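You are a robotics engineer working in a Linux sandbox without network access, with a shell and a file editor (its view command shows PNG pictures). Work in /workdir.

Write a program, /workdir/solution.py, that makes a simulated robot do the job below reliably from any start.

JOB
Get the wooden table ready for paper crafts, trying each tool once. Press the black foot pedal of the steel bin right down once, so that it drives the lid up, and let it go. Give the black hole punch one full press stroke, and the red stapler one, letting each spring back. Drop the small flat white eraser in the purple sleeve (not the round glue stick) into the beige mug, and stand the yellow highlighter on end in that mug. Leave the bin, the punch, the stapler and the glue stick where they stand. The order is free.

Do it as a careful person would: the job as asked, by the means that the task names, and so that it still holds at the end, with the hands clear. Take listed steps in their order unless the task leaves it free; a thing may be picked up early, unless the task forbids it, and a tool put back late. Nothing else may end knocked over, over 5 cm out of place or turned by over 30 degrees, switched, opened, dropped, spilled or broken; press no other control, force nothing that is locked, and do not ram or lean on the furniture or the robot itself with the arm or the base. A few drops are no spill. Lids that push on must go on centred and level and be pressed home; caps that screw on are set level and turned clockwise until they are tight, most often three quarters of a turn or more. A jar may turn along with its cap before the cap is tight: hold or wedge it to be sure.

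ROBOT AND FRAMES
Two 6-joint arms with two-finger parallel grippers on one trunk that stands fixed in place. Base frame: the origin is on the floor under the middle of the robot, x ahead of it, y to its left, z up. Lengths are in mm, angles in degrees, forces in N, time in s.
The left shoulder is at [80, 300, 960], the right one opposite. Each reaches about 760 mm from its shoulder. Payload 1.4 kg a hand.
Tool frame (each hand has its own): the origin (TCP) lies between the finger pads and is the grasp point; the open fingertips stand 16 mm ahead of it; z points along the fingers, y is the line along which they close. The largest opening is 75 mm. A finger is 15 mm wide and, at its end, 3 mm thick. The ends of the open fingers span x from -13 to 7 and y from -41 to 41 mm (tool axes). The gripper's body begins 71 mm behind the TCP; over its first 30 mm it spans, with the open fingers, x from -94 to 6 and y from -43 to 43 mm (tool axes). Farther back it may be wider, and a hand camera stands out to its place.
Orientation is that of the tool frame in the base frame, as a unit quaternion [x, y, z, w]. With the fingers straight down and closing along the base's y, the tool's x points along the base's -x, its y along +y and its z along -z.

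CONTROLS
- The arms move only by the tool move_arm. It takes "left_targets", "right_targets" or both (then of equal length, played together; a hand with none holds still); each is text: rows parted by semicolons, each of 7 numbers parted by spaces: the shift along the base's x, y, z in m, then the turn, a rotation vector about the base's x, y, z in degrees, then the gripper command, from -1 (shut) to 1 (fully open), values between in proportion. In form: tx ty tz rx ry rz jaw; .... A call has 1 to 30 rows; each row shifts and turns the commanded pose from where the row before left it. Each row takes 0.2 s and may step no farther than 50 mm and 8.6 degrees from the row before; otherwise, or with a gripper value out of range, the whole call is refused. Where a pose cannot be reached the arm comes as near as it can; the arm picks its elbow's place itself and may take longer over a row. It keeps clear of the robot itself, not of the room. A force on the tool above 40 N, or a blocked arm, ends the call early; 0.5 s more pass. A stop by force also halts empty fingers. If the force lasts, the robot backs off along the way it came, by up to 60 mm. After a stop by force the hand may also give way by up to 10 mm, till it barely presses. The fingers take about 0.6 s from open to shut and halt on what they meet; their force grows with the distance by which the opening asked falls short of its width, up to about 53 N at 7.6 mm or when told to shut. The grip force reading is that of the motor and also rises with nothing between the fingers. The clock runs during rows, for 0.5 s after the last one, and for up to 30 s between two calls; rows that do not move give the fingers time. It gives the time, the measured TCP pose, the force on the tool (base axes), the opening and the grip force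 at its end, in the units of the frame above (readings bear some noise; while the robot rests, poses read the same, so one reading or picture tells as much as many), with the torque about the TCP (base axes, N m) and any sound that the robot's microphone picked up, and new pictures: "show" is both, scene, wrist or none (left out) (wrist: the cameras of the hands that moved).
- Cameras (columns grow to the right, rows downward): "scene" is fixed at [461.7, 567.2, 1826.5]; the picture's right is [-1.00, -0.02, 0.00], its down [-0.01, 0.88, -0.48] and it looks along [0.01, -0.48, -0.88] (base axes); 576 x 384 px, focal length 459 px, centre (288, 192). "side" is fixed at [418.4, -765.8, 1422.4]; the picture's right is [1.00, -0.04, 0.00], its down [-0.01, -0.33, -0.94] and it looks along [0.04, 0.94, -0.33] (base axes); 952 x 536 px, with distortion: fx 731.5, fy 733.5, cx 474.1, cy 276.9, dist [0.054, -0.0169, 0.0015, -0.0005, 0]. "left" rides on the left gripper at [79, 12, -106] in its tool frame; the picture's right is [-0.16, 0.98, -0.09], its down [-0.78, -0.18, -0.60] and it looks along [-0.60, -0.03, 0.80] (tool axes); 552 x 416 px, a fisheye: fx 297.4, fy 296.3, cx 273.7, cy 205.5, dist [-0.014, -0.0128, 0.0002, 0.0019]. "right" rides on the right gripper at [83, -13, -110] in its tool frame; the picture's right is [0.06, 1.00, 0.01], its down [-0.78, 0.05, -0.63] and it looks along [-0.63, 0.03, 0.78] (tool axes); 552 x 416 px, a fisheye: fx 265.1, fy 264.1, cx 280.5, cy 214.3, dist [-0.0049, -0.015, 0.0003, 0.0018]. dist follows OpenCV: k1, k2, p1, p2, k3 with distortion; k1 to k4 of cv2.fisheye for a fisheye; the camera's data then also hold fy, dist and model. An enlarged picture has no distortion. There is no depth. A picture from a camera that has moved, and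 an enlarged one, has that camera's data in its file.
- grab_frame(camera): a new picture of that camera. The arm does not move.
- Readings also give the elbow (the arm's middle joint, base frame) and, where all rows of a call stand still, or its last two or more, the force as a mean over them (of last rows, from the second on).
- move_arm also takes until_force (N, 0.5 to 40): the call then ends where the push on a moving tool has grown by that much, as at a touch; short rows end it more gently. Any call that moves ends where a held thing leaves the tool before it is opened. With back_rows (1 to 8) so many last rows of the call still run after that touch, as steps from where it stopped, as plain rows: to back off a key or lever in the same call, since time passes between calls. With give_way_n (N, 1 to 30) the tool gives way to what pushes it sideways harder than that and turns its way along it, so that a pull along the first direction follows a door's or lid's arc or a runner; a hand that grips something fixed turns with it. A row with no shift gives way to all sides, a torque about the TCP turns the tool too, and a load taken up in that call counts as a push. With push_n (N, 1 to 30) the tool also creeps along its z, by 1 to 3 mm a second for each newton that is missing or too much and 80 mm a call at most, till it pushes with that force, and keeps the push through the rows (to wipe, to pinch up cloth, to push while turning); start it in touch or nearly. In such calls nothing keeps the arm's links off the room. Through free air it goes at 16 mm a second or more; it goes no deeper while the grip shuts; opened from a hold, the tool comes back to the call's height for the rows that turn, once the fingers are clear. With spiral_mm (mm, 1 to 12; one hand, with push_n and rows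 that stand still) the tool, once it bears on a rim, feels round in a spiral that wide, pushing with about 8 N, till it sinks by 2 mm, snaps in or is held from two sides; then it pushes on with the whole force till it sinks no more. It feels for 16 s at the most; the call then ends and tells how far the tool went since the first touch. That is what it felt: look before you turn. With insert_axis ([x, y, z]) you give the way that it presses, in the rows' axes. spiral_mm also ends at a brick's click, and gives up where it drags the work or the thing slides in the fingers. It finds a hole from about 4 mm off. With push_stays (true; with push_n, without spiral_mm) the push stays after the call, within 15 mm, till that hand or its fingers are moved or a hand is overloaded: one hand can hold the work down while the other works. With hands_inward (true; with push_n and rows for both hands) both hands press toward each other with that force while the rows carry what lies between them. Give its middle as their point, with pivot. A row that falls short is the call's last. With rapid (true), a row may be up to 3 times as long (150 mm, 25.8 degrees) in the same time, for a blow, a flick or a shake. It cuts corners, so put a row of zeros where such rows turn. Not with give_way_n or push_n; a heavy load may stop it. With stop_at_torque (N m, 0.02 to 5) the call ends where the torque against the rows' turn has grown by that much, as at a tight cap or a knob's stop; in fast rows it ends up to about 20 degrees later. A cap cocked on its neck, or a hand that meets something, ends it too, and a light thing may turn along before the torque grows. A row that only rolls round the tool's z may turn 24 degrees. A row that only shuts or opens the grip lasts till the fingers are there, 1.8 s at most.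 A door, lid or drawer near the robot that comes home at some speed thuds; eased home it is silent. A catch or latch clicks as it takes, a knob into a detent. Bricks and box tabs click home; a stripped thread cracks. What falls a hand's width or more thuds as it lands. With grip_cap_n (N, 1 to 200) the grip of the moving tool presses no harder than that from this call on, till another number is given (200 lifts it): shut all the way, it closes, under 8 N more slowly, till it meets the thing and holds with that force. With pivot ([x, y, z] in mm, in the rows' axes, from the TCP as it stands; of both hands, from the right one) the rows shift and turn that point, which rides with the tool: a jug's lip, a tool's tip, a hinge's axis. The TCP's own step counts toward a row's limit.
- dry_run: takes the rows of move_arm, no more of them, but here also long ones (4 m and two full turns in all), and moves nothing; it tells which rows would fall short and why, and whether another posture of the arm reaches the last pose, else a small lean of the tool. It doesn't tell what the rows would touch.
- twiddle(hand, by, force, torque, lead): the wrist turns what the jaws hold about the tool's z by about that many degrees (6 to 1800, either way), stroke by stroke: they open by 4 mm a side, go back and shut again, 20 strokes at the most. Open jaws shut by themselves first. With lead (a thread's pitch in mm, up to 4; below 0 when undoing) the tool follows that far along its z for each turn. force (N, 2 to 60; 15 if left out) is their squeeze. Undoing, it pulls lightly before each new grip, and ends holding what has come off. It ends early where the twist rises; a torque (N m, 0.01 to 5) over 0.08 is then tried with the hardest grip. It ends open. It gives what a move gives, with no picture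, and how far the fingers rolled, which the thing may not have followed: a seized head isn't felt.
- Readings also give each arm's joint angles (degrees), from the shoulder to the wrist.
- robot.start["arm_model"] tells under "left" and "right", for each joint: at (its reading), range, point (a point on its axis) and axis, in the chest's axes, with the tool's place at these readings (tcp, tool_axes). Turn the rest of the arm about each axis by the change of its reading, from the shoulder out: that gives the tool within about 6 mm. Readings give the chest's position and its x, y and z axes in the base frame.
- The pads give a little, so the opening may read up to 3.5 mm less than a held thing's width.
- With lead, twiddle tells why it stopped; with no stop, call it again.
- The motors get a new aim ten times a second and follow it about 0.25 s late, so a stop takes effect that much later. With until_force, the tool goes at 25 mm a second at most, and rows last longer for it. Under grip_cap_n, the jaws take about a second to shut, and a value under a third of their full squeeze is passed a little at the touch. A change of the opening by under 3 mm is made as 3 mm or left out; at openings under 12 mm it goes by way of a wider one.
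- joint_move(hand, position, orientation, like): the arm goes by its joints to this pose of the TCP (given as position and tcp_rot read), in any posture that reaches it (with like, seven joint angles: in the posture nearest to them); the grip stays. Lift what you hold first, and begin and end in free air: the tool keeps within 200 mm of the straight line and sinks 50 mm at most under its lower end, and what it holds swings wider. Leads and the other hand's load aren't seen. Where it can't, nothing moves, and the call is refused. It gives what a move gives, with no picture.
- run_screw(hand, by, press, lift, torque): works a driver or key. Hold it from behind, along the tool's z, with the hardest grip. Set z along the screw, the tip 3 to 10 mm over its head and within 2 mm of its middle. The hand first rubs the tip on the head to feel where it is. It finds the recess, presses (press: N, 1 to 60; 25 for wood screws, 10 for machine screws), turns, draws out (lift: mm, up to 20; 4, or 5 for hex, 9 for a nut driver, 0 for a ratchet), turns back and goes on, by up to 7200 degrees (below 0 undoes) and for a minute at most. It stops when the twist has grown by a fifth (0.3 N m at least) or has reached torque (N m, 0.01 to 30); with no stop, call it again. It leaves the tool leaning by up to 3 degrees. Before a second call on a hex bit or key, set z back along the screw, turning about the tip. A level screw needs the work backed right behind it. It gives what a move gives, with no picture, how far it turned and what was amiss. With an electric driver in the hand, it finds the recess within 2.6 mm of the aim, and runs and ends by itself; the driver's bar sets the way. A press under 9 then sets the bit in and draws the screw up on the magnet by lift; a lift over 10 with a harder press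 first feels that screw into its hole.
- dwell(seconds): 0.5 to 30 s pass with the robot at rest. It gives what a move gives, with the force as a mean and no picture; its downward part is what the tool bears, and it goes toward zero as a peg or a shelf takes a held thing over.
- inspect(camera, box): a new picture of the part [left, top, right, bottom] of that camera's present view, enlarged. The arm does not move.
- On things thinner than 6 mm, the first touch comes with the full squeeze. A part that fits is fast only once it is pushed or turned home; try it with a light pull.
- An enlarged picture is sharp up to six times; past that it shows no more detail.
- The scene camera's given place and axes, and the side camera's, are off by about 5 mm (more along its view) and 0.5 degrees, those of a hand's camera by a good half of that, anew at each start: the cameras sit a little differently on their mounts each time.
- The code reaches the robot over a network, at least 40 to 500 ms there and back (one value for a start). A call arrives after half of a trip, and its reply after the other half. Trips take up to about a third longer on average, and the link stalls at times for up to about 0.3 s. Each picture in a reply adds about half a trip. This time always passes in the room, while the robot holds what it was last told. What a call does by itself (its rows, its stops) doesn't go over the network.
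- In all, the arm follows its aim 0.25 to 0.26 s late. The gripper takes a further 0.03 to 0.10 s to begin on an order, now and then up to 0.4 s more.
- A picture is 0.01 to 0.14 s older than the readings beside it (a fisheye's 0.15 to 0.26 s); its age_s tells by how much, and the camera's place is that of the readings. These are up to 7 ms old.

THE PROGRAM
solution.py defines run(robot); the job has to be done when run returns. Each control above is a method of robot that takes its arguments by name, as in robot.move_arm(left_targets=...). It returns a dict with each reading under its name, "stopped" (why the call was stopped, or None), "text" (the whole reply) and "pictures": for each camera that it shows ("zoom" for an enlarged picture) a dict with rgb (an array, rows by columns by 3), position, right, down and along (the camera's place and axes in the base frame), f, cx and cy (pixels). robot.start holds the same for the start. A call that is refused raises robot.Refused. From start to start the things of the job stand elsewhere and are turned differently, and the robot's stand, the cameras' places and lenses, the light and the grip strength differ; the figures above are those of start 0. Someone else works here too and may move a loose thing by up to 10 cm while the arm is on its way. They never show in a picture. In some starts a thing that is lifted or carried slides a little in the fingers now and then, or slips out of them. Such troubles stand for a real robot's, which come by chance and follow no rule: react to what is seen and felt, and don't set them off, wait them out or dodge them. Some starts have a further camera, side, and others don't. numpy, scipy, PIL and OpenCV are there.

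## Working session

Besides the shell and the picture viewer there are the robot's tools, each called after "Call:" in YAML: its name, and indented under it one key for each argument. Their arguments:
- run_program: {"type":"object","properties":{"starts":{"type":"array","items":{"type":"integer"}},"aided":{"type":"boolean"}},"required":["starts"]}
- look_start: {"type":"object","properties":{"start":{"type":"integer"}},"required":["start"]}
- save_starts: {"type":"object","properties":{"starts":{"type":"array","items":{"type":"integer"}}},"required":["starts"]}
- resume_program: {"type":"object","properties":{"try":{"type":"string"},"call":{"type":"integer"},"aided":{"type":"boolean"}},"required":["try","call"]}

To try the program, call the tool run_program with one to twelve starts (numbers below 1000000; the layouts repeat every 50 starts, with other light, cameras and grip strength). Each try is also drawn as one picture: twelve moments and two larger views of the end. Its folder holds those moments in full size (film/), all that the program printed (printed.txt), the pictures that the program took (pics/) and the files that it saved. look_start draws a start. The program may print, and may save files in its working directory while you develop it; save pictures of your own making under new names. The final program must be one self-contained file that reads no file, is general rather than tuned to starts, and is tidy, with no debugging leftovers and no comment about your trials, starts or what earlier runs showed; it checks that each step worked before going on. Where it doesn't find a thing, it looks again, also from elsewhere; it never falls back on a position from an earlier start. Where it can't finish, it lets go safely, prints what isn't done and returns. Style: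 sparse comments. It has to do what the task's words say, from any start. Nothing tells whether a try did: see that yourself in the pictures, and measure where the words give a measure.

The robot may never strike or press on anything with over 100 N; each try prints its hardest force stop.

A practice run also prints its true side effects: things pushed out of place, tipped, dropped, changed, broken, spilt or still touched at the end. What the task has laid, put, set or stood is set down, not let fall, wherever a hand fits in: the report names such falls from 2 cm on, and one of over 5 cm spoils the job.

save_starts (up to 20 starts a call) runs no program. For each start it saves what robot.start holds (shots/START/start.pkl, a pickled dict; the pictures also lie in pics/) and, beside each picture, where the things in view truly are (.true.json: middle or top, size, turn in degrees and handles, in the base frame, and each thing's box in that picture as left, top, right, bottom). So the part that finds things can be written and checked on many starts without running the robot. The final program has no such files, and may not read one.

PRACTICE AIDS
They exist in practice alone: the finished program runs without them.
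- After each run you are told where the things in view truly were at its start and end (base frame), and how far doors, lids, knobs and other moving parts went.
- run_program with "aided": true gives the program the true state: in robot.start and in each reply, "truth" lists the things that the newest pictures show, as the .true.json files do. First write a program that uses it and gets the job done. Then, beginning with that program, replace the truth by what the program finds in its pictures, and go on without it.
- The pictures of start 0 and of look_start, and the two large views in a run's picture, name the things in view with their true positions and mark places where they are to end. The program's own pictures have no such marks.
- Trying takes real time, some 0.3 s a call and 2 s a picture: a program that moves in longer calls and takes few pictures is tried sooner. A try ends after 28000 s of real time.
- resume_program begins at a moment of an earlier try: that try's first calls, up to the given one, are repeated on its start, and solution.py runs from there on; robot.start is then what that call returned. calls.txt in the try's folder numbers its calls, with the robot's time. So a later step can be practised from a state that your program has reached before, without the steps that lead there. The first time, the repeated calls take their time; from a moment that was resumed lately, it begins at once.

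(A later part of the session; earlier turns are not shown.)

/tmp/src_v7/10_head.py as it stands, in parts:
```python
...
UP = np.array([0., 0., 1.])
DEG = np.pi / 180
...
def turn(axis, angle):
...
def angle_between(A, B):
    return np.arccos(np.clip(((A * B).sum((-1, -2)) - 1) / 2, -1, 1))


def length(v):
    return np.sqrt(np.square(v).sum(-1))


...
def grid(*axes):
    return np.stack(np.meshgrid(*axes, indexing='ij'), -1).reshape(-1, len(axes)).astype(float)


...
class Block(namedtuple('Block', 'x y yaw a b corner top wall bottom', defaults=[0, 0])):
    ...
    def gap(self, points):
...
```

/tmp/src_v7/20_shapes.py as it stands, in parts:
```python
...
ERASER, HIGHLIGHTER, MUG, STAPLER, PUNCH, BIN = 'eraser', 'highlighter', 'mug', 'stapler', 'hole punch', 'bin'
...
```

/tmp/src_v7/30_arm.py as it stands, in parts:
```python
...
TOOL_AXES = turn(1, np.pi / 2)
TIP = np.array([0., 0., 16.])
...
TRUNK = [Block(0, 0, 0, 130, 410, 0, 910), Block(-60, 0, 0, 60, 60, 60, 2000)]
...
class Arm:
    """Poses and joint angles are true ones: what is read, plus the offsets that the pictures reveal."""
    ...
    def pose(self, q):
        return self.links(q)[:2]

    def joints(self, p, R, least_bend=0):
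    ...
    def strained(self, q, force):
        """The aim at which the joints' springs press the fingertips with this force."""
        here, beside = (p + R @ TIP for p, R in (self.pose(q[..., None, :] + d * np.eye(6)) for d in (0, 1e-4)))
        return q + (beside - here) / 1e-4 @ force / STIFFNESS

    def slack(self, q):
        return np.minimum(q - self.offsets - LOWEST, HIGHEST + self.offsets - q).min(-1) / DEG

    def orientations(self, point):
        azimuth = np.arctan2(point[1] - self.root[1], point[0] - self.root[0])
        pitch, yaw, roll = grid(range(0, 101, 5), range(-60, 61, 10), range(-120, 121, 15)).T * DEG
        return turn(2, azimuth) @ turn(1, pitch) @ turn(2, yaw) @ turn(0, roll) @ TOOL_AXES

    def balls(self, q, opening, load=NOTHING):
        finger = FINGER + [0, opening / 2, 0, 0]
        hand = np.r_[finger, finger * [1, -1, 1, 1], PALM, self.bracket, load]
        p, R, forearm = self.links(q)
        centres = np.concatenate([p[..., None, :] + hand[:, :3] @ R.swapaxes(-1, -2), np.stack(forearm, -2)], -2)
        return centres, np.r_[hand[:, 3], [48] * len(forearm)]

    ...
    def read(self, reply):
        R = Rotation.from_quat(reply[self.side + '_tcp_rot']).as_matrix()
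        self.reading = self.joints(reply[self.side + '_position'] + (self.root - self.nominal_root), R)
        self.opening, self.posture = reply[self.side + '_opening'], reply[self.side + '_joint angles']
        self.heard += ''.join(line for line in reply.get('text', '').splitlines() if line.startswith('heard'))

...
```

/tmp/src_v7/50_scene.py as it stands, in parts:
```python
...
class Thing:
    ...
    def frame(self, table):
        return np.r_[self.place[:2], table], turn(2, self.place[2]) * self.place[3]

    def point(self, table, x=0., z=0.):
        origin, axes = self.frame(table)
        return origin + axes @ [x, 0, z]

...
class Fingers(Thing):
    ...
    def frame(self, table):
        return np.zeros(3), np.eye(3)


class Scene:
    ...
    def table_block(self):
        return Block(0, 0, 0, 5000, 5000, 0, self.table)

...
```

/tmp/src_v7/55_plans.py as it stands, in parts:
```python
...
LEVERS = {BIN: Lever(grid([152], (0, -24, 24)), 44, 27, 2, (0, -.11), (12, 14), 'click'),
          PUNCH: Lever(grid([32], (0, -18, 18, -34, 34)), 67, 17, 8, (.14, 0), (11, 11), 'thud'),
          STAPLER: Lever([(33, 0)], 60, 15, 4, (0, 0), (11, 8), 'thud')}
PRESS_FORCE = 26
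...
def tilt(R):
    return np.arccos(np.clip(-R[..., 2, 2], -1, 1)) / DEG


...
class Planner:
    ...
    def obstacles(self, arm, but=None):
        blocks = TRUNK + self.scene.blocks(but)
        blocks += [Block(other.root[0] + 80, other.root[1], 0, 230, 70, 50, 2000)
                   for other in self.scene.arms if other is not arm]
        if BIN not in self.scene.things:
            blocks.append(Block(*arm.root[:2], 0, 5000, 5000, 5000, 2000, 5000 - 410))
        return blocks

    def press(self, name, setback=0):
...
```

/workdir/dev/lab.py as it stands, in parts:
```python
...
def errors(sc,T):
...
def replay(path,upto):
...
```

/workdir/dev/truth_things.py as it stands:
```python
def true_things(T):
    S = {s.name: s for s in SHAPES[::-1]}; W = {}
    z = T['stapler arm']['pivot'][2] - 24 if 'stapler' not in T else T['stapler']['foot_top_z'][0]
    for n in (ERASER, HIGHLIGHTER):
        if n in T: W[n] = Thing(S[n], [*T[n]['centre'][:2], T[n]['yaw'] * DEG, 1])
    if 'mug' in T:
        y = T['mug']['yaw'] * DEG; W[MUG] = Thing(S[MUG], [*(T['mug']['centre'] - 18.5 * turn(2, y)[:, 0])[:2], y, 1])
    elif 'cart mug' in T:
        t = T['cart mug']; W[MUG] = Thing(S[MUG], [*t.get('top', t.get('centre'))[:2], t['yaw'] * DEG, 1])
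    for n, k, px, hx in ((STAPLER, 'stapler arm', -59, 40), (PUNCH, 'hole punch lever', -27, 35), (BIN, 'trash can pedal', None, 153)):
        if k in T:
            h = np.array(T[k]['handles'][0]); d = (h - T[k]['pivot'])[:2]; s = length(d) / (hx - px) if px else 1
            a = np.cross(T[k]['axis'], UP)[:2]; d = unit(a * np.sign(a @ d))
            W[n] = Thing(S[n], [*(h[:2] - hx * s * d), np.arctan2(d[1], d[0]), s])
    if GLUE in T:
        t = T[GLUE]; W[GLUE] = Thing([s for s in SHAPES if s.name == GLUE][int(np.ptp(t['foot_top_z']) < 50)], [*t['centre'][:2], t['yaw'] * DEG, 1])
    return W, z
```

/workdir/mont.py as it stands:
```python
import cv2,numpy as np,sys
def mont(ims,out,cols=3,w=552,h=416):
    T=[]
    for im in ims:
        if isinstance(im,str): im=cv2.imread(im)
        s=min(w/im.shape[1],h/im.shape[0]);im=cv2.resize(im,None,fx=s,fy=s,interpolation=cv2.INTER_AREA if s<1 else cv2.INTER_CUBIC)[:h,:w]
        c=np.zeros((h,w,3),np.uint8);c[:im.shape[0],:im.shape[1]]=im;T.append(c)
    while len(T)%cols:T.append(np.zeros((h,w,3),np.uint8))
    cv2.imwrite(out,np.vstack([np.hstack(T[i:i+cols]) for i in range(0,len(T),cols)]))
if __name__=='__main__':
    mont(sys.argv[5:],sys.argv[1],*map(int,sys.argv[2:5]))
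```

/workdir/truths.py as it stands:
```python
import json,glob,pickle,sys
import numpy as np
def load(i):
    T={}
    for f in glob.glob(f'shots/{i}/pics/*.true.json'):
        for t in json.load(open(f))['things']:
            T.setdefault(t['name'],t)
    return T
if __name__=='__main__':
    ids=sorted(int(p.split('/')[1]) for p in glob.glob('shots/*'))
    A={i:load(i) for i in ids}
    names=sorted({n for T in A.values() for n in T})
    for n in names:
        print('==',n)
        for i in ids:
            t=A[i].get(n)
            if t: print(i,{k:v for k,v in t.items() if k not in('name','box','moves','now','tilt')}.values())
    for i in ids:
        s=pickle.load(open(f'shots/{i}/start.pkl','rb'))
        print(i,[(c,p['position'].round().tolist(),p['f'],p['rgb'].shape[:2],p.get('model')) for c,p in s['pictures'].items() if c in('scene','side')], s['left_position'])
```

```bash
cd /workdir; cat > dev/far.py <<'E'
exec(open('/workdir/dev/lab.py').read())
sc,L=replay('runs/065_start89',9)
arm=sc.arms[0];pl=Planner(sc);print(errors(sc,L['truth']));print('offsets',arm.offsets/DEG,arm.root)
for q in ([-7.6,76.2,27.2,-4.4,-22.2,90],[-7.9,76.7,29.4,-8.8,-21.6,90],[-8,75.1,32.8,-11.1,-21.7,90],[-7.9,77.3,33.6,-14.7,-21.8,90.2],[-7.7,76.7,37.9,-14,-21.9,90.5]):
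    q=np.array(q)*DEG;c,r=arm.balls(q,0)
    for n in (MUG,STAPLER):
        g=np.min([b.gap(c) for b in sc.things[n].blocks(sc.table)],0)-r;i=g.argsort()[:3];print(n,[(int(k-len(r)),round(g[k],1),c[k]) for k in i])
    print('table',(c[:,2]-r-sc.table)[-7:], 'trunk',(TRUNK[0].gap(c)-r).min())
print('mug',sc.things[MUG].place,'table',sc.table,'punch',sc.things[PUNCH].place)
name=PUNCH;thing=sc.things[name];lever=LEVERS[name];origin,axes=thing.frame(sc.table);handle,*rest=thing.blocks(sc.table)
for setback in (0,7):
  for x,y in lever.spots:
    spot = axes @ [x - setback, y, lever.z - 2 * lever.slopes[0] * setback]
    R = arm.orientations(origin + spot)
    p = spot + 2 * UP - R @ (TIP - [0, 0, 3]) + 5 * np.clip(5 * R[:, 2:, 0], -1, 1) * R[:, :, 0]
    pressed = p + lever.drift * axes[:, 0] - (lever.stroke + 6) * UP
    offsets = np.array([p + 30 * UP - 35 * R[:, :, 2], p + 14 * UP, p, pressed])
    ways = arm.joints(origin + offsets, R);strained = arm.strained(ways[-1], -PRESS_FORCE * UP)
    blocks=pl.obstacles(arm,name);sl=arm.slack(ways).min(0);lag = angle_between(arm.pose(strained)[1], R) / DEG
    room=arm.room(ways,blocks,0,touched=[sc.table_block()]).min(0);r2=arm.room(ways[2],[],0,touched=[handle._replace(top=sc.table + spot[2] - 5)])
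    ok=np.flatnonzero(sl>0);print('setback',setback,'y',y,len(ok))
    for i in ok[np.argsort(tilt(R[ok]))][:10]: print(f'   tilt {tilt(R[i]):.0f} slack {sl[i]:.1f} room {room[i]:.0f} own {r2[i]:.0f} lag {lag[i]:.0f}',ways[2,i]/DEG)
E
python dev/far.py
```

```text
z+0 stap+1(-2,2,0) high+1(-3,2,0) eras+0(-0,2,1) mug+1(-1,1,1) hole+2(-6,2,1) bin+1(1,1,-1) glue+1(-3,2,-89) napk+1
offsets [ 0.1  0.3 -0.2 -1.1  0.3 -7. ] [ 52.9 304.2 962.1]
mug [(-5, np.float64(9.1), array([ 576.9,  234.2, 1026.7])), (-11, np.float64(10.6), array([ 650.4,  223.9, 1014.9])), (-12, np.float64(18.2), array([ 680.4,  206.6, 1009.8]))]
stapler [(-16, np.float64(19.5), array([705.6, 150.9, 976.4])), (-23, np.float64(33.2), array([713.9, 144.9, 991.1])), (-15, np.float64(41.4), array([ 709.9,  150.3, 1004. ]))]
table [108.2 140.2  87.6  87.2  86.8  86.4  86. ] trunk 180.028284637676
mug [(-5, np.float64(3.8), array([ 576.8,  231.5, 1012.6])), (-11, np.float64(8.6), array([ 650.7,  220.7, 1003. ])), (-12, np.float64(12.5), array([680.9, 203.5, 998.9]))]
stapler [(-16, np.float64(13.1), array([707.3, 147.9, 966.3])), (-23, np.float64(25.4), array([715.2, 141.9, 981.3])), (-15, np.float64(32.2), array([710.8, 147.4, 994.1]))]
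table [ 98.  128.5  73.5  76.   78.6  81.2  83.7] trunk 179.20075199916687
mug [(-5, np.float64(5.3), array([ 574.5,  230.8, 1011.8])), (-11, np.float64(8.9), array([ 648.4,  220. , 1002.9])), (-12, np.float64(13.5), array([678.5, 202.7, 999. ]))]
stapler [(-16, np.float64(11.4), array([705.1, 146.9, 966.8])), (-23, np.float64(24.0), array([712.8, 140.9, 981.9])), (-15, np.float64(31.3), array([708.3, 146.4, 994.6]))]
table [ 98.3 128.5  72.7  77.2  81.8  86.3  90.9] trunk 181.2610257747428
mug [(-5, np.float64(-0.3), array([575.7, 231.6, 988.8])), (-12, np.float64(2.4), array([679.9, 203.5, 977.2])), (-11, np.float64(4.6), array([649.7, 220.9, 980.7]))]
stapler [(-16, np.float64(10.4), array([706.8, 147.8, 945.2])), (-23, np.float64(14.9), array([714.4, 141.8, 960.3])), (-15, np.float64(17.1), array([709.8, 147.3, 973. ]))]
table [ 76.9 106.3  49.7  57.5  65.4  73.2  81.1] trunk 178.41291080136781
mug [(-12, np.float64(-0.5), array([675.9, 206.3, 955.6])), (-5, np.float64(-0.2), array([572.8, 233.9, 975.4])), (-11, np.float64(3.4), array([646. , 223.5, 961.6]))]
stapler [(-16, np.float64(10.1), array([700.4, 151. , 920.9])), (-15, np.float64(11.6), array([705.4, 150.1, 948.4])), (-23, np.float64(12.6), array([709.1, 144.8, 935.4]))]
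table [53.9 86.6 36.3 48.2 60.  71.9 83.7] trunk 179.3146227640639
mug [635.2 309.    5.4   1. ] table 891.0962907877275 punch [852.5 137.5   3.    1. ]
setback 0 y 0.0 54
   tilt 80 slack 1.0 room -19 own 17 lag 63 [-10.8  79.5  25.9  -5.5   8.8 -89.8]
   tilt 80 slack 4.8 room -13 own 16 lag 63 [-12.6  79.4  28.5  -7.9  -9.4 104.9]
   tilt 80 slack 4.9 room -16 own 15 lag 64 [ -11.8   79.3   30.8  -10.1    9.8 -120. ]
   tilt 80 slack 1.0 room -20 own 17 lag 63 [-13.2  79.5  25.9  -5.5  -8.8  89.8]
   tilt 80 slack 4.8 room -5 own 16 lag 63 [ -11.5   79.4   28.5   -7.9    9.4 -104.9]
   tilt 81 slack 1.6 room -15 own 15 lag 64 [ -14.8   82.1   25.2   -7.1   22.8 -120.5]
   tilt 85 slack 1.5 room -25 own 15 lag 61 [-15.6  84.   24.3 -13.3   3.5 104.7]
   tilt 85 slack 1.5 room -12 own 14 lag 61 [  -8.5   84.    24.3  -13.3   -3.5 -104.7]
   tilt 85 slack 4.6 room -26 own 13 lag 61 [  -8.8   83.8   26.7  -15.6   -3.2 -119.7]
   tilt 85 slack 5.0 room -25 own 14 lag 64 [ -11.8   80.7   33.1  -18.8    9.8 -120. ]
setback 0 y -18.0 77
   tilt 75 slack 0.7 room -7 own 16 lag 63 [ -10.6   79.3   25.8   -0.1    9.8 -119.9]
   tilt 80 slack 3.6 room -17 own 15 lag 61 [  -7.6   81.2   27.    -8.2   -3.2 -119.4]
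   tilt 80 slack 5.0 room -12 own 17 lag 63 [-12.   77.9  29.1  -7.1  -8.8  89.8]
   tilt 80 slack 5.0 room -28 own 17 lag 63 [ -9.5  77.9  29.1  -7.1   8.8 -89.8]
   tilt 80 slack 4.9 room -16 own 15 lag 63 [ -10.5   78.1   33.2  -11.4    9.8 -120. ]
   tilt 80 slack 6.0 room -5 own 16 lag 63 [-11.3  78.1  31.2  -9.3  -9.4 104.9]
   tilt 80 slack 7.9 room -5 own 16 lag 63 [ -10.2   78.1   31.2   -9.3    9.4 -104.9]
   tilt 81 slack 4.0 room -5 own 17 lag 64 [ -9.   78.3  28.3  -6.5 -21.7  90.3]
   tilt 81 slack 4.2 room -15 own 15 lag 64 [ -13.6   80.4   28.6   -8.8   22.8 -120.5]
   tilt 81 slack 3.7 room -8 own 16 lag 64 [ -13.2   79.9   27.5   -7.2   22.4 -105.5]
setback 0 y 18.0 34
   tilt 80 slack 4.0 room -16 own 15 lag 64 [ -13.1   81.    27.3   -8.3    9.8 -120. ]
   tilt 85 slack 3.5 room -20 own 18 lag 63 [-11.8  79.9  27.4 -12.3   8.5 -74.9]
   tilt 85 slack 7.3 room -15 own 15 lag 64 [ -12.7   81.3   29.8  -16.     9.4 -105. ]
   tilt 85 slack 6.0 room -23 own 15 lag 64 [-13.8  81.3  29.8 -16.   -9.4 105. ]
   tilt 85 slack 6.7 room -29 own 16 lag 64 [-14.5  80.2  29.6 -14.8  -8.8  89.9]
   tilt 85 slack 5.0 room -25 own 14 lag 64 [ -13.1   82.2   30.1  -17.3    9.8 -120. ]
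   tilt 85 slack 3.5 room -31 own 18 lag 63 [-14.7  79.9  27.4 -12.3  -8.5  74.9]
   tilt 85 slack 6.7 room -18 own 16 lag 64 [-12.1  80.2  29.6 -14.8   8.8 -89.9]
   tilt 85 slack 5.4 room -21 own 16 lag 65 [-11.4  80.8  28.5 -14.2 -21.8  90.2]
   tilt 85 slack 2.9 room -17 own 15 lag 65 [ -15.7   83.3   25.6  -13.8   22.4 -105.2]
setback 0 y -34.0 85
   tilt 75 slack 3.7 room -7 own 16 lag 63 [  -9.4   78.1   28.2   -1.3    9.8 -119.9]
   tilt 80 slack 0.2 room -6 own 16 lag 61 [-13.2  81.3  24.7  -6.    3.5 104.4]
   tilt 80 slack 0.2 room -30 own 16 lag 61 [  -6.1   81.3   24.7   -6.    -3.5 -104.4]
   tilt 80 slack 5.6 room -26 own 15 lag 61 [  -6.4   80.2   29.2   -9.3   -3.2 -119.4]
   tilt 80 slack 7.2 room -4 own 17 lag 63 [-10.9  77.   31.   -8.1  -8.8  89.8]
   tilt 80 slack 4.9 room -16 own 15 lag 63 [  -9.4   77.3   34.8  -12.1    9.8 -120. ]
   tilt 80 slack 9.7 room -9 own 16 lag 63 [  -9.1   77.2   32.9  -10.1    9.4 -104.9]
   tilt 80 slack 6.0 room -4 own 16 lag 63 [-10.2  77.2  32.9 -10.1  -9.4 104.9]
   tilt 80 slack 7.2 room -29 own 17 lag 63 [ -8.4  77.   31.   -8.1   8.8 -89.8]
   tilt 81 slack 6.3 room -28 own 17 lag 64 [-11.4  77.4  30.3  -7.5  21.7 -90.3]
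setback 0 y 34.0 22
   tilt 85 slack 3.0 room -16 own 15 lag 64 [ -13.8   83.2   25.7  -14.     9.4 -105. ]
   tilt 85 slack 4.1 room -25 own 14 lag 64 [ -14.2   84.1   26.2  -15.3    9.8 -120. ]
   tilt 85 slack 3.0 room -31 own 15 lag 64 [-14.9  83.2  25.7 -14.   -9.4 105. ]
   tilt 85 slack 2.2 room -19 own 16 lag 64 [-13.2  82.2  25.6 -12.8   8.8 -89.9]
   tilt 85 slack 2.2 room -36 own 16 lag 64 [-15.6  82.2  25.6 -12.8  -8.8  89.9]
   tilt 85 slack 0.3 room -27 own 16 lag 65 [-12.6  83.   24.  -11.9 -21.8  90.2]
   tilt 85 slack 0.3 room -15 own 16 lag 65 [-16.2  83.   24.  -11.9  21.8 -90.2]
   tilt 90 slack 0.3 room -21 own 18 lag 64 [-12.4  82.7  24.1 -16.8 -22.   60. ]
   tilt 90 slack 1.5 room -34 own 13 lag 64 [ -14.2   88.    23.3  -21.3    9.8 -120. ]
   tilt 90 slack 3.9 room -19 own 13 lag 64 [ -13.8   85.8   25.7  -21.4    9.4 -105. ]
setback 7 y 0.0 6
   tilt 90 slack 0.7 room -15 own 16 lag 65 [-10.4  84.5  23.5 -18.  -21.6  75. ]
   tilt 90 slack 1.2 room -17 own 16 lag 64 [-13.4  84.3  23.9 -18.2  -8.5  75. ]
   tilt 90 slack 0.8 room -14 own 14 lag 64 [-13.1  86.4  22.6 -19.   -8.9  90. ]
   tilt 90 slack 0.8 room -27 own 14 lag 64 [-10.8  86.4  22.6 -19.    8.9 -90. ]
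   tilt 90 slack 1.2 room -34 own 15 lag 64 [-10.5  84.3  23.9 -18.2   8.5 -75. ]
   tilt 90 slack 0.7 room -30 own 16 lag 65 [-13.5  84.5  23.5 -18.   21.6 -75. ]
setback 7 y -18.0 17
   tilt 85 slack 0.7 room -4 own 15 lag 64 [-11.9  83.1  24.1 -12.3  -8.8  89.9]
   tilt 85 slack 1.5 room -12 own 14 lag 64 [-11.3  84.2  24.2 -13.4  -9.4 105. ]
   tilt 85 slack 2.7 room -27 own 13 lag 64 [ -10.5   85.    24.7  -14.7    9.8 -120. ]
   tilt 85 slack 1.5 room -16 own 14 lag 64 [ -10.1   84.2   24.2  -13.4    9.4 -105. ]
   tilt 85 slack 0.7 room -31 own 15 lag 64 [ -9.5  83.1  24.1 -12.3   8.8 -89.9]
   tilt 90 slack 4.8 room -7 own 16 lag 65 [ -9.1  82.6  27.3 -20.  -21.6  75. ]
   tilt 90 slack 2.2 room -11 own 17 lag 64 [-11.7  82.2  25.5 -17.7  -9.   60. ]
   tilt 90 slack 2.9 room -6 own 13 lag 65 [ -8.8  85.3  24.8 -20.1 -21.9  90. ]
   tilt 90 slack 4.8 room -27 own 14 lag 64 [ -9.6  84.4  26.7 -21.    8.8 -90. ]
   tilt 90 slack 2.2 room -26 own 13 lag 64 [ -10.1   86.8   23.9  -20.8    9.4 -105. ]
setback 7 y 18.0 0
setback 7 y -34.0 23
   tilt 80 slack 0.0 room -18 own 14 lag 64 [  -9.4   82.9   23.8   -6.8    9.8 -120. ]
   tilt 85 slack 4.4 room -12 own 14 lag 64 [-10.2  82.9  26.9 -14.8  -9.4 105. ]
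   tilt 85 slack 3.7 room -30 own 15 lag 64 [ -8.4  81.8  26.8 -13.6   8.8 -89.9]
   tilt 85 slack 5.0 room -27 own 13 lag 64 [  -9.4   83.8   27.2  -16.     9.8 -120. ]
   tilt 85 slack 3.7 room 1 own 15 lag 64 [-10.8  81.8  26.8 -13.6  -8.8  89.9]
   tilt 85 slack 4.4 room -16 own 14 lag 64 [  -9.    82.9   26.9  -14.8    9.4 -105. ]
   tilt 85 slack 2.1 room -8 own 14 lag 65 [ -7.8  82.5  25.4 -12.8 -21.8  90.2]
   tilt 85 slack 2.1 room -22 own 15 lag 65 [-11.4  82.5  25.4 -12.8  21.8 -90.2]
   tilt 90 slack 2.6 room -36 own 12 lag 64 [  -9.4   87.7   24.4  -22.1    9.8 -120. ]
   tilt 90 slack 2.1 room -6 own 17 lag 64 [ -7.6  82.2  25.5 -17.7 -22.   60. ]
setback 7 y 34.0 0
```

```bash
cd /workdir; cat > dev/far.py <<'E'
exec(open('/workdir/dev/lab.py').read())
sc,L=replay('runs/065_start89',9)
arm=sc.arms[0];pl=Planner(sc)
name=PUNCH;thing=sc.things[name];lever=LEVERS[name];origin,axes=thing.frame(sc.table);handle,*rest=thing.blocks(sc.table)
for setback in (0,7):
  for x,y in lever.spots:
    t=time.time()
    spot = axes @ [x - setback, y, lever.z - 2 * lever.slopes[0] * setback];point=origin+spot
    azimuth = np.arctan2(point[1] - arm.root[1], point[0] - arm.root[0])
    pitch, yaw, roll = grid(np.arange(0, 101, 2.5), np.arange(-60, 61, 2.5), np.arange(-120, 121, 5)).T * DEG
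    R=turn(2, azimuth) @ turn(1, pitch) @ turn(2, yaw) @ turn(0, roll) @ TOOL_AXES
    R=R[tilt(R)<(82 if setback==0 else 88)]
    p = spot + 2 * UP - R @ (TIP - [0, 0, 3]) + 5 * np.clip(5 * R[:, 2:, 0], -1, 1) * R[:, :, 0]
    pressed = p + lever.drift * axes[:, 0] - (lever.stroke + 6) * UP
    offsets = np.array([p + 30 * UP - 35 * R[:, :, 2], p + 14 * UP, p, pressed])
    ways = arm.joints(origin + offsets, R);strained = arm.strained(ways[-1], -PRESS_FORCE * UP)
    blocks=pl.obstacles(arm,name);sl=arm.slack(ways).min(0);lag = angle_between(arm.pose(strained)[1], R) / DEG
    ok=np.flatnonzero((sl>2)&(arm.slack(strained)>1));print('setback',setback,'y',y,len(ok),round(time.time()-t,1))
    if not len(ok): continue
    room=arm.room(ways[:,ok],blocks,0,touched=[sc.table_block()]).min(0)
    for k in np.argsort(-room)[:5]: i=ok[k];print(f'   tilt {tilt(R[i]):.0f} slack {sl[i]:.1f} room {room[k]:.0f} lag {lag[i]:.0f}',ways[2,i]/DEG)
E
python dev/far.py; cat dev/ptest.py; cat dev/fake.py | head -40; ls shots | wc -l; ls shots | tr '\n' ' '
```

```text
setback 0 y 0.0 57 1.1
   tilt 80 slack 3.6 room -4 lag 63 [ -10.7   79.9   27.5   -7.4    6.2 -104.8]
   tilt 80 slack 4.8 room -5 lag 63 [ -11.5   79.4   28.5   -7.9    9.4 -104.9]
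   tilt 80 slack 5.0 room -6 lag 64 [ -12.2   79.3   28.6   -7.9   12.7 -105. ]
   tilt 80 slack 3.7 room -6 lag 64 [ -13.8   80.3   27.3   -7.6   19.3 -110.3]
   tilt 80 slack 5.4 room -6 lag 64 [ -13.1   79.6   28.8   -8.4   16.  -110.2]
setback 0 y -18.0 116 1.0
   tilt 81 slack 4.3 room 1 lag 64 [ -8.5  79.2  28.2  -7.2 -22.2 100.4]
   tilt 78 slack 2.4 room -0 lag 63 [ -10.2   78.9   27.    -3.4    9.4 -104.9]
   tilt 81 slack 3.7 room -0 lag 64 [ -8.3  79.9  27.5  -7.2 -22.4 105.5]
   tilt 78 slack 2.6 room -1 lag 64 [ -10.9   78.8   27.2   -3.5   12.7 -105. ]
   tilt 78 slack 3.5 room -1 lag 64 [ -11.8   78.8   27.8   -4.1   16.  -110.2]
setback 0 y 18.0 6 0.9
   tilt 80 slack 2.8 room -11 lag 64 [ -13.7   81.1   26.5   -7.5   12.9 -115.1]
   tilt 80 slack 2.9 room -12 lag 64 [ -12.9   81.1   26.5   -7.6    9.7 -114.9]
   tilt 80 slack 2.4 room -16 lag 64 [ -14.6   81.7   25.9   -7.6   16.3 -120.2]
   tilt 80 slack 3.7 room -16 lag 64 [ -13.8   81.1   27.1   -8.2   13.  -120.1]
   tilt 80 slack 4.0 room -16 lag 64 [ -13.1   81.    27.3   -8.3    9.8 -120. ]
setback 0 y -34.0 178 1.1
   tilt 78 slack 2.8 room 3 lag 64 [ -8.2  78.3  27.5  -3.2 -18.9 100.3]
   tilt 81 slack 5.5 room 2 lag 64 [ -8.   77.2  29.7  -6.8 -21.6  85.3]
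   tilt 80 slack 8.3 room 2 lag 64 [ -8.2  77.5  31.7  -9.1 -18.9 100.3]
   tilt 81 slack 3.5 room 1 lag 64 [ -8.1  77.4  28.3  -5.6 -21.5  80.3]
   tilt 78 slack 2.1 room 1 lag 64 [ -8.4  78.1  27.1  -2.6 -18.7  95.3]
setback 0 y 34.0 0 0.9
setback 7 y 0.0 0 1.1
setback 7 y -18.0 76 1.0
   tilt 88 slack 4.0 room -1 lag 65 [ -9.6  83.2  26.4 -17.2 -18.6  90.1]
   tilt 88 slack 4.8 room -2 lag 65 [-10.4  82.8  27.3 -17.6 -15.3  90. ]
   tilt 85 slack 2.1 room -2 lag 64 [-10.9  83.   25.2 -13.2 -12.3  95. ]
   tilt 85 slack 2.1 room -3 lag 64 [-10.4  82.5  25.4 -12.9 -15.3  90. ]
   tilt 88 slack 2.9 room -3 lag 65 [ -9.   83.2  25.7 -16.3 -21.7  85.1]
setback 7 y 18.0 0 1.1
setback 7 y -34.0 200 1.1
   tilt 85 slack 4.1 room 2 lag 65 [ -8.7  81.1  27.3 -13.4 -18.4  85.1]
   tilt 88 slack 6.1 room 1 lag 64 [-10.9  81.7  28.6 -17.9  -8.6  84.9]
   tilt 85 slack 3.7 room 1 lag 64 [-10.8  81.8  26.8 -13.6  -8.8  89.9]
   tilt 85 slack 3.0 room 1 lag 64 [-11.   81.5  26.4 -13.   -8.6  84.9]
   tilt 85 slack 4.0 room 1 lag 65 [ -8.5  81.6  27.1 -13.7 -18.6  90.1]
setback 7 y 34.0 0 1.2
exec(open('dev/lab.py').read())
def RR(p): return np.reshape(p.turns,(-1,3,3))[-1]
def desc(p): return f"{p.arm.side[0]}{p.cost:.0f}/t{tilt(RR(p)):.0f}" if np.isfinite(p.cost) else 'NONE'
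for i in map(int,sys.argv[1:]):
    r=types.SimpleNamespace(start=pickle.load(open(f'shots/{i}/start.pkl','rb')));arms=[Arm(r,s) for s in('left','right')];sc=Scene(arms)
    sc.things,sc.state[0]=true_things(load(i));pl=Planner(sc);o=[];t=time.time()
    if MUG not in sc.things: sc.things[MUG]=Thing(shape_of(MUG),[251,813,162*DEG,1])
    for th in sc.things.values():
        og,ax=th.frame(0);pl.scene.on_table+=th.corners(0)
    for n in []: o.append(n[:3]+':'+desc(pl.press(n)))
    for n in [ERASER]:
      for k in range(3):
        p=pl.pick(n,40+60*k)
        if not np.isfinite(p.cost): o.append(n[:3]+':NONE');break
        s=f"{n[:3]}:{desc(p)} b{np.arcsin(abs(RR(p)[2,1]))/DEG:.0f} l{p.hold.angle/DEG:.0f}{chr(87)*(p.opening>55)}>"
        if p.direct:
            d=pl.deliver(p.arm,p.hold)
            o.append(s+desc(d)+(f" h{(d.offsets[-1]+RR(d)@p.hold.middle)[2]:.0f} a{length((d.offsets[-1]+RR(d)@p.hold.middle)[:2]):.0f} st{np.arcsin(RR(d)[2]@p.hold.axis)/DEG:.0f} bk{np.arcsin(RR(d)[2,1])/DEG:.0f}" if n==ERASER else f" lean{np.arccos(min(1,-RR(d)[2]@p.hold.axis))/DEG:.0f} ft{(d.offsets[-1]+RR(d)@(p.hold.middle+61*p.hold.axis))[:2]@unit(-(RR(d)@p.hold.axis)[:2]):.0f}"));break
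        d=pl.lay(p.arm,p.hold);o.append(s+f'lay{length(d.thing.place[:2]-sc.things[n].place[:2]):.0f}');sc.things[n].place=d.thing.place
      del sc.things[n]
    print(i,*o,f'{time.time()-t:.0f}s',sep=' | ',flush=True)
import pickle,numpy as np
from scipy.spatial.transform import Rotation as Rot
class Fake:
    class Refused(Exception): pass
    def __init__(s,i):
        s.start=pickle.load(open(f'shots/{i}/start.pkl','rb'));s.now={k:v for k,v in s.start.items() if k!='pictures'};s.calls=0;s.rows=0
    def move_arm(s,**kw):
        s.calls+=1
        for h in('left','right'):
            if h+'_targets' in kw:
                rows=np.array([r.split() for r in kw[h+'_targets'].split(';')],float);assert len(rows)<=30
                for r in rows:
                    s.rows+=1
                    assert np.linalg.norm(r[:3])<=.05 and np.linalg.norm(r[3:6])<=8.6 and abs(r[6])<=1,r
                    s.now[h+'_position']=s.now[h+'_position']+r[:3]*1000
                    s.now[h+'_tcp_rot']=(Rot.from_rotvec(r[3:6],degrees=True)*Rot.from_quat(s.now[h+'_tcp_rot'])).as_quat()
                    s.now[h+'_opening']=(r[6]+1)*37.5
        return dict(s.now)
    def dwell(s,seconds): return dict(s.now)
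    def grab_frame(s,camera): return dict(pictures={camera:s.start['pictures'][camera]})
38
0 1 10 11 12 13 14 15 16 17 18 19 2 20 21 22 23 24 25 26 27 28 29 3 30 31 32 33 34 35 36 37 4 5 6 7 8 9 
```

Call:
save_starts:
  starts: [38,39,40,41,42,43,44,45,46,47,48,49]

```text
shots/38: start.pkl, pics/000_scene.true.json, pics/000_right.true.json, pics/000_left.true.json, pics/000_side.true.json
shots/39: start.pkl, pics/000_scene.true.json, pics/000_right.true.json, pics/000_left.true.json, pics/000_side.true.json
shots/40: start.pkl, pics/000_scene.true.json, pics/000_right.true.json, pics/000_left.true.json, pics/000_side.true.json
shots/41: start.pkl, pics/000_scene.true.json, pics/000_right.true.json, pics/000_left.true.json, pics/000_side.true.json
shots/42: start.pkl, pics/000_scene.true.json, pics/000_right.true.json, pics/000_left.true.json, pics/000_side.true.json
shots/43: start.pkl, pics/000_scene.true.json, pics/000_right.true.json, pics/000_left.true.json, pics/000_side.true.json
shots/44: start.pkl, pics/000_scene.true.json, pics/000_right.true.json, pics/000_left.true.json, pics/000_side.true.json
shots/45: start.pkl, pics/000_scene.true.json, pics/000_right.true.json, pics/000_left.true.json, pics/000_side.true.json
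shots/46: start.pkl, pics/000_scene.true.json, pics/000_right.true.json, pics/000_left.true.json, pics/000_side.true.json
shots/47: start.pkl, pics/000_scene.true.json, pics/000_right.true.json, pics/000_left.true.json, pics/000_side.true.json
shots/48: start.pkl, pics/000_scene.true.json, pics/000_right.true.json, pics/000_left.true.json, pics/000_side.true.json
shots/49: start.pkl, pics/000_scene.true.json, pics/000_right.true.json, pics/000_left.true.json, pics/000_side.true.json
```

```bash
cd /workdir; nproc; cat truths.py; cat dev/ed.py
```

```text
2
import json,glob,pickle,sys
import numpy as np
def load(i):
    T={}
    for f in glob.glob(f'shots/{i}/pics/*.true.json'):
        for t in json.load(open(f))['things']:
            T.setdefault(t['name'],t)
    return T
if __name__=='__main__':
    ids=sorted(int(p.split('/')[1]) for p in glob.glob('shots/*'))
    A={i:load(i) for i in ids}
    names=sorted({n for T in A.values() for n in T})
    for n in names:
        print('==',n)
        for i in ids:
            t=A[i].get(n)
            if t: print(i,{k:v for k,v in t.items() if k not in('name','box','moves','now','tilt')}.values())
    for i in ids:
        s=pickle.load(open(f'shots/{i}/start.pkl','rb'))
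        print(i,[(c,p['position'].round().tolist(),p['f'],p['rgb'].shape[:2],p.get('model')) for c,p in s['pictures'].items() if c in('scene','side')], s['left_position'])
def sub(f,a,b,n=1):
    s=open(f).read();assert a in s,(f,a);open(f,'w').write(s.replace(a,b) if n==0 else s.replace(a,b,n))
def between(f,a,b,new):
    s=open(f).read();i=s.index(a);j=s.index(b,i+1) if b else len(s);open(f,'w').write(s[:i]+new+s[j:])
```

```bash
cd /workdir; cat > dev/presstest.py <<'E'
exec(open('dev/lab.py').read())
def world(i):
    r=types.SimpleNamespace(start=pickle.load(open(f'shots/{i}/start.pkl','rb')));arms=[Arm(r,s) for s in('left','right')];sc=Scene(arms)
    sc.things,sc.state[0]=true_things(load(i));return sc,Planner(sc)
def room(sc,pl,p,n):
    lv=LEVERS[n];o,ax=p.thing.frame(sc.table);off=np.r_[p.offsets,[p.offsets[-1]+lv.drift*ax[:,0]-(lv.stroke+6)*UP]]
    w=p.arm.joints(o+off,p.turns);return p.arm.room(w,pl.obstacles(p.arm,n),0,touched=[sc.table_block()]).min(),p.arm.slack(w).min()
def desc(sc,pl,p,n): return f"{p.arm.side[0]}{p.cost:.0f}/t{tilt(p.turns):.0f}/r%.0f/s%.0f"%room(sc,pl,p,n) if np.isfinite(p.cost) else 'NONE'
if __name__=='__main__':
  for i in map(int,sys.argv[1:]):
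    sc,pl=world(i);o=[];t=time.time()
    for n in LEVERS:
        if n in sc.things:
            p=pl.press(n)
            if p.cost>130: o.append(n[:3]+':'+desc(sc,pl,p,n))
        else: o.append(n[:3]+':?')
    if o: print(i,*o,f'{time.time()-t:.0f}s',flush=True)
E
(python dev/presstest.py $(seq 0 24) > /tmp/a.txt &  python dev/presstest.py $(seq 25 49) > /tmp/b.txt; wait); cat /tmp/a.txt /tmp/b.txt | tee /tmp/press_v7.txt
```

```text
26 hol:r174/t70/r4/s10 1s
39 hol:l205/t76/r9/s3 1s
43 hol:r218/t75/r4/s6 2s
47 hol:r132/t61/r8/s10 1s
```

```bash
cd /workdir; cat > /tmp/d.py <<'E'
__name__='x';exec(open('dev/presstest.py').read())
D={n:[] for n in LEVERS}
for i in range(50):
    sc,pl=world(i)
    for n,lv in LEVERS.items():
        p=sc.things[n].point(sc.table,lv.spots[0][0],lv.z);D[n].append((round(min(length(p-[80,s,960]) for s in(300,-300))),i))
for n in D: print(n,sorted(D[n])[::-1][:12])
E
python /tmp/d.py; grep -h "plan hole\|plan bin\|plan stapler" runs/0[3-6]*/notes.txt | awk '{for(i=1;i<=NF;i++) if($i=="cost") c=$(i+1); if(c>130) print}' | cut -c1-130 | sort -k6 | tail -40
```

```text
bin [(666, 39), (647, 48), (645, 11), (632, 1), (631, 30), (625, 16), (623, 26), (622, 47), (614, 0), (598, 14), (582, 6), (579, 38)]
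hole punch [(761, 39), (737, 26), (731, 30), (729, 36), (718, 20), (711, 48), (710, 1), (702, 43), (696, 38), (685, 47), (683, 6), (680, 35)]
stapler [(645, 39), (640, 36), (614, 20), (610, 30), (600, 26), (595, 47), (593, 43), (590, 22), (589, 1), (568, 37), (567, 48), (563, 31)]
[50|12] plan hole punch left cost 134 tilt 70 bank 31 None True  [-25.7  62.5  38.2   9.7  15.1  28.1]
[54|15] plan hole punch left cost 135 tilt 70 bank 45 None True  [-26.8  64.6  35.2  10.7  16.3  42.6]
[54|15] plan hole punch left cost 136 tilt 70 bank 45 None True [-26.7  64.9  34.7  11.   16.3  42.6]
[45|12] plan hole punch right cost 269 tilt 75 bank 69 None True  [10.7 69.2 34.7  1.2  4.4 73.8]
[47|12] plan hole punch right cost 288 tilt 75 bank 69 None True  [11.  69.9 34.3  0.8  4.4 73.8]
[49|12] plan hole punch right cost 288 tilt 75 bank 69 None True [11.  69.9 34.4  0.7  4.4 73.8]
[26|9] plan hole punch left cost 311 tilt 81 bank 80 None True  [ -7.9  78.3  28.2  -6.4 -21.7  90.3]
[26|9] plan hole punch left cost 314 tilt 81 bank 80 None True  [ -7.9  77.3  30.4  -7.6 -21.6  90.3]
[27|9] plan hole punch left cost 363 tilt 81 bank 80 None True  [ -8.1  79.3  26.6  -5.8 -21.8  90.3]
```

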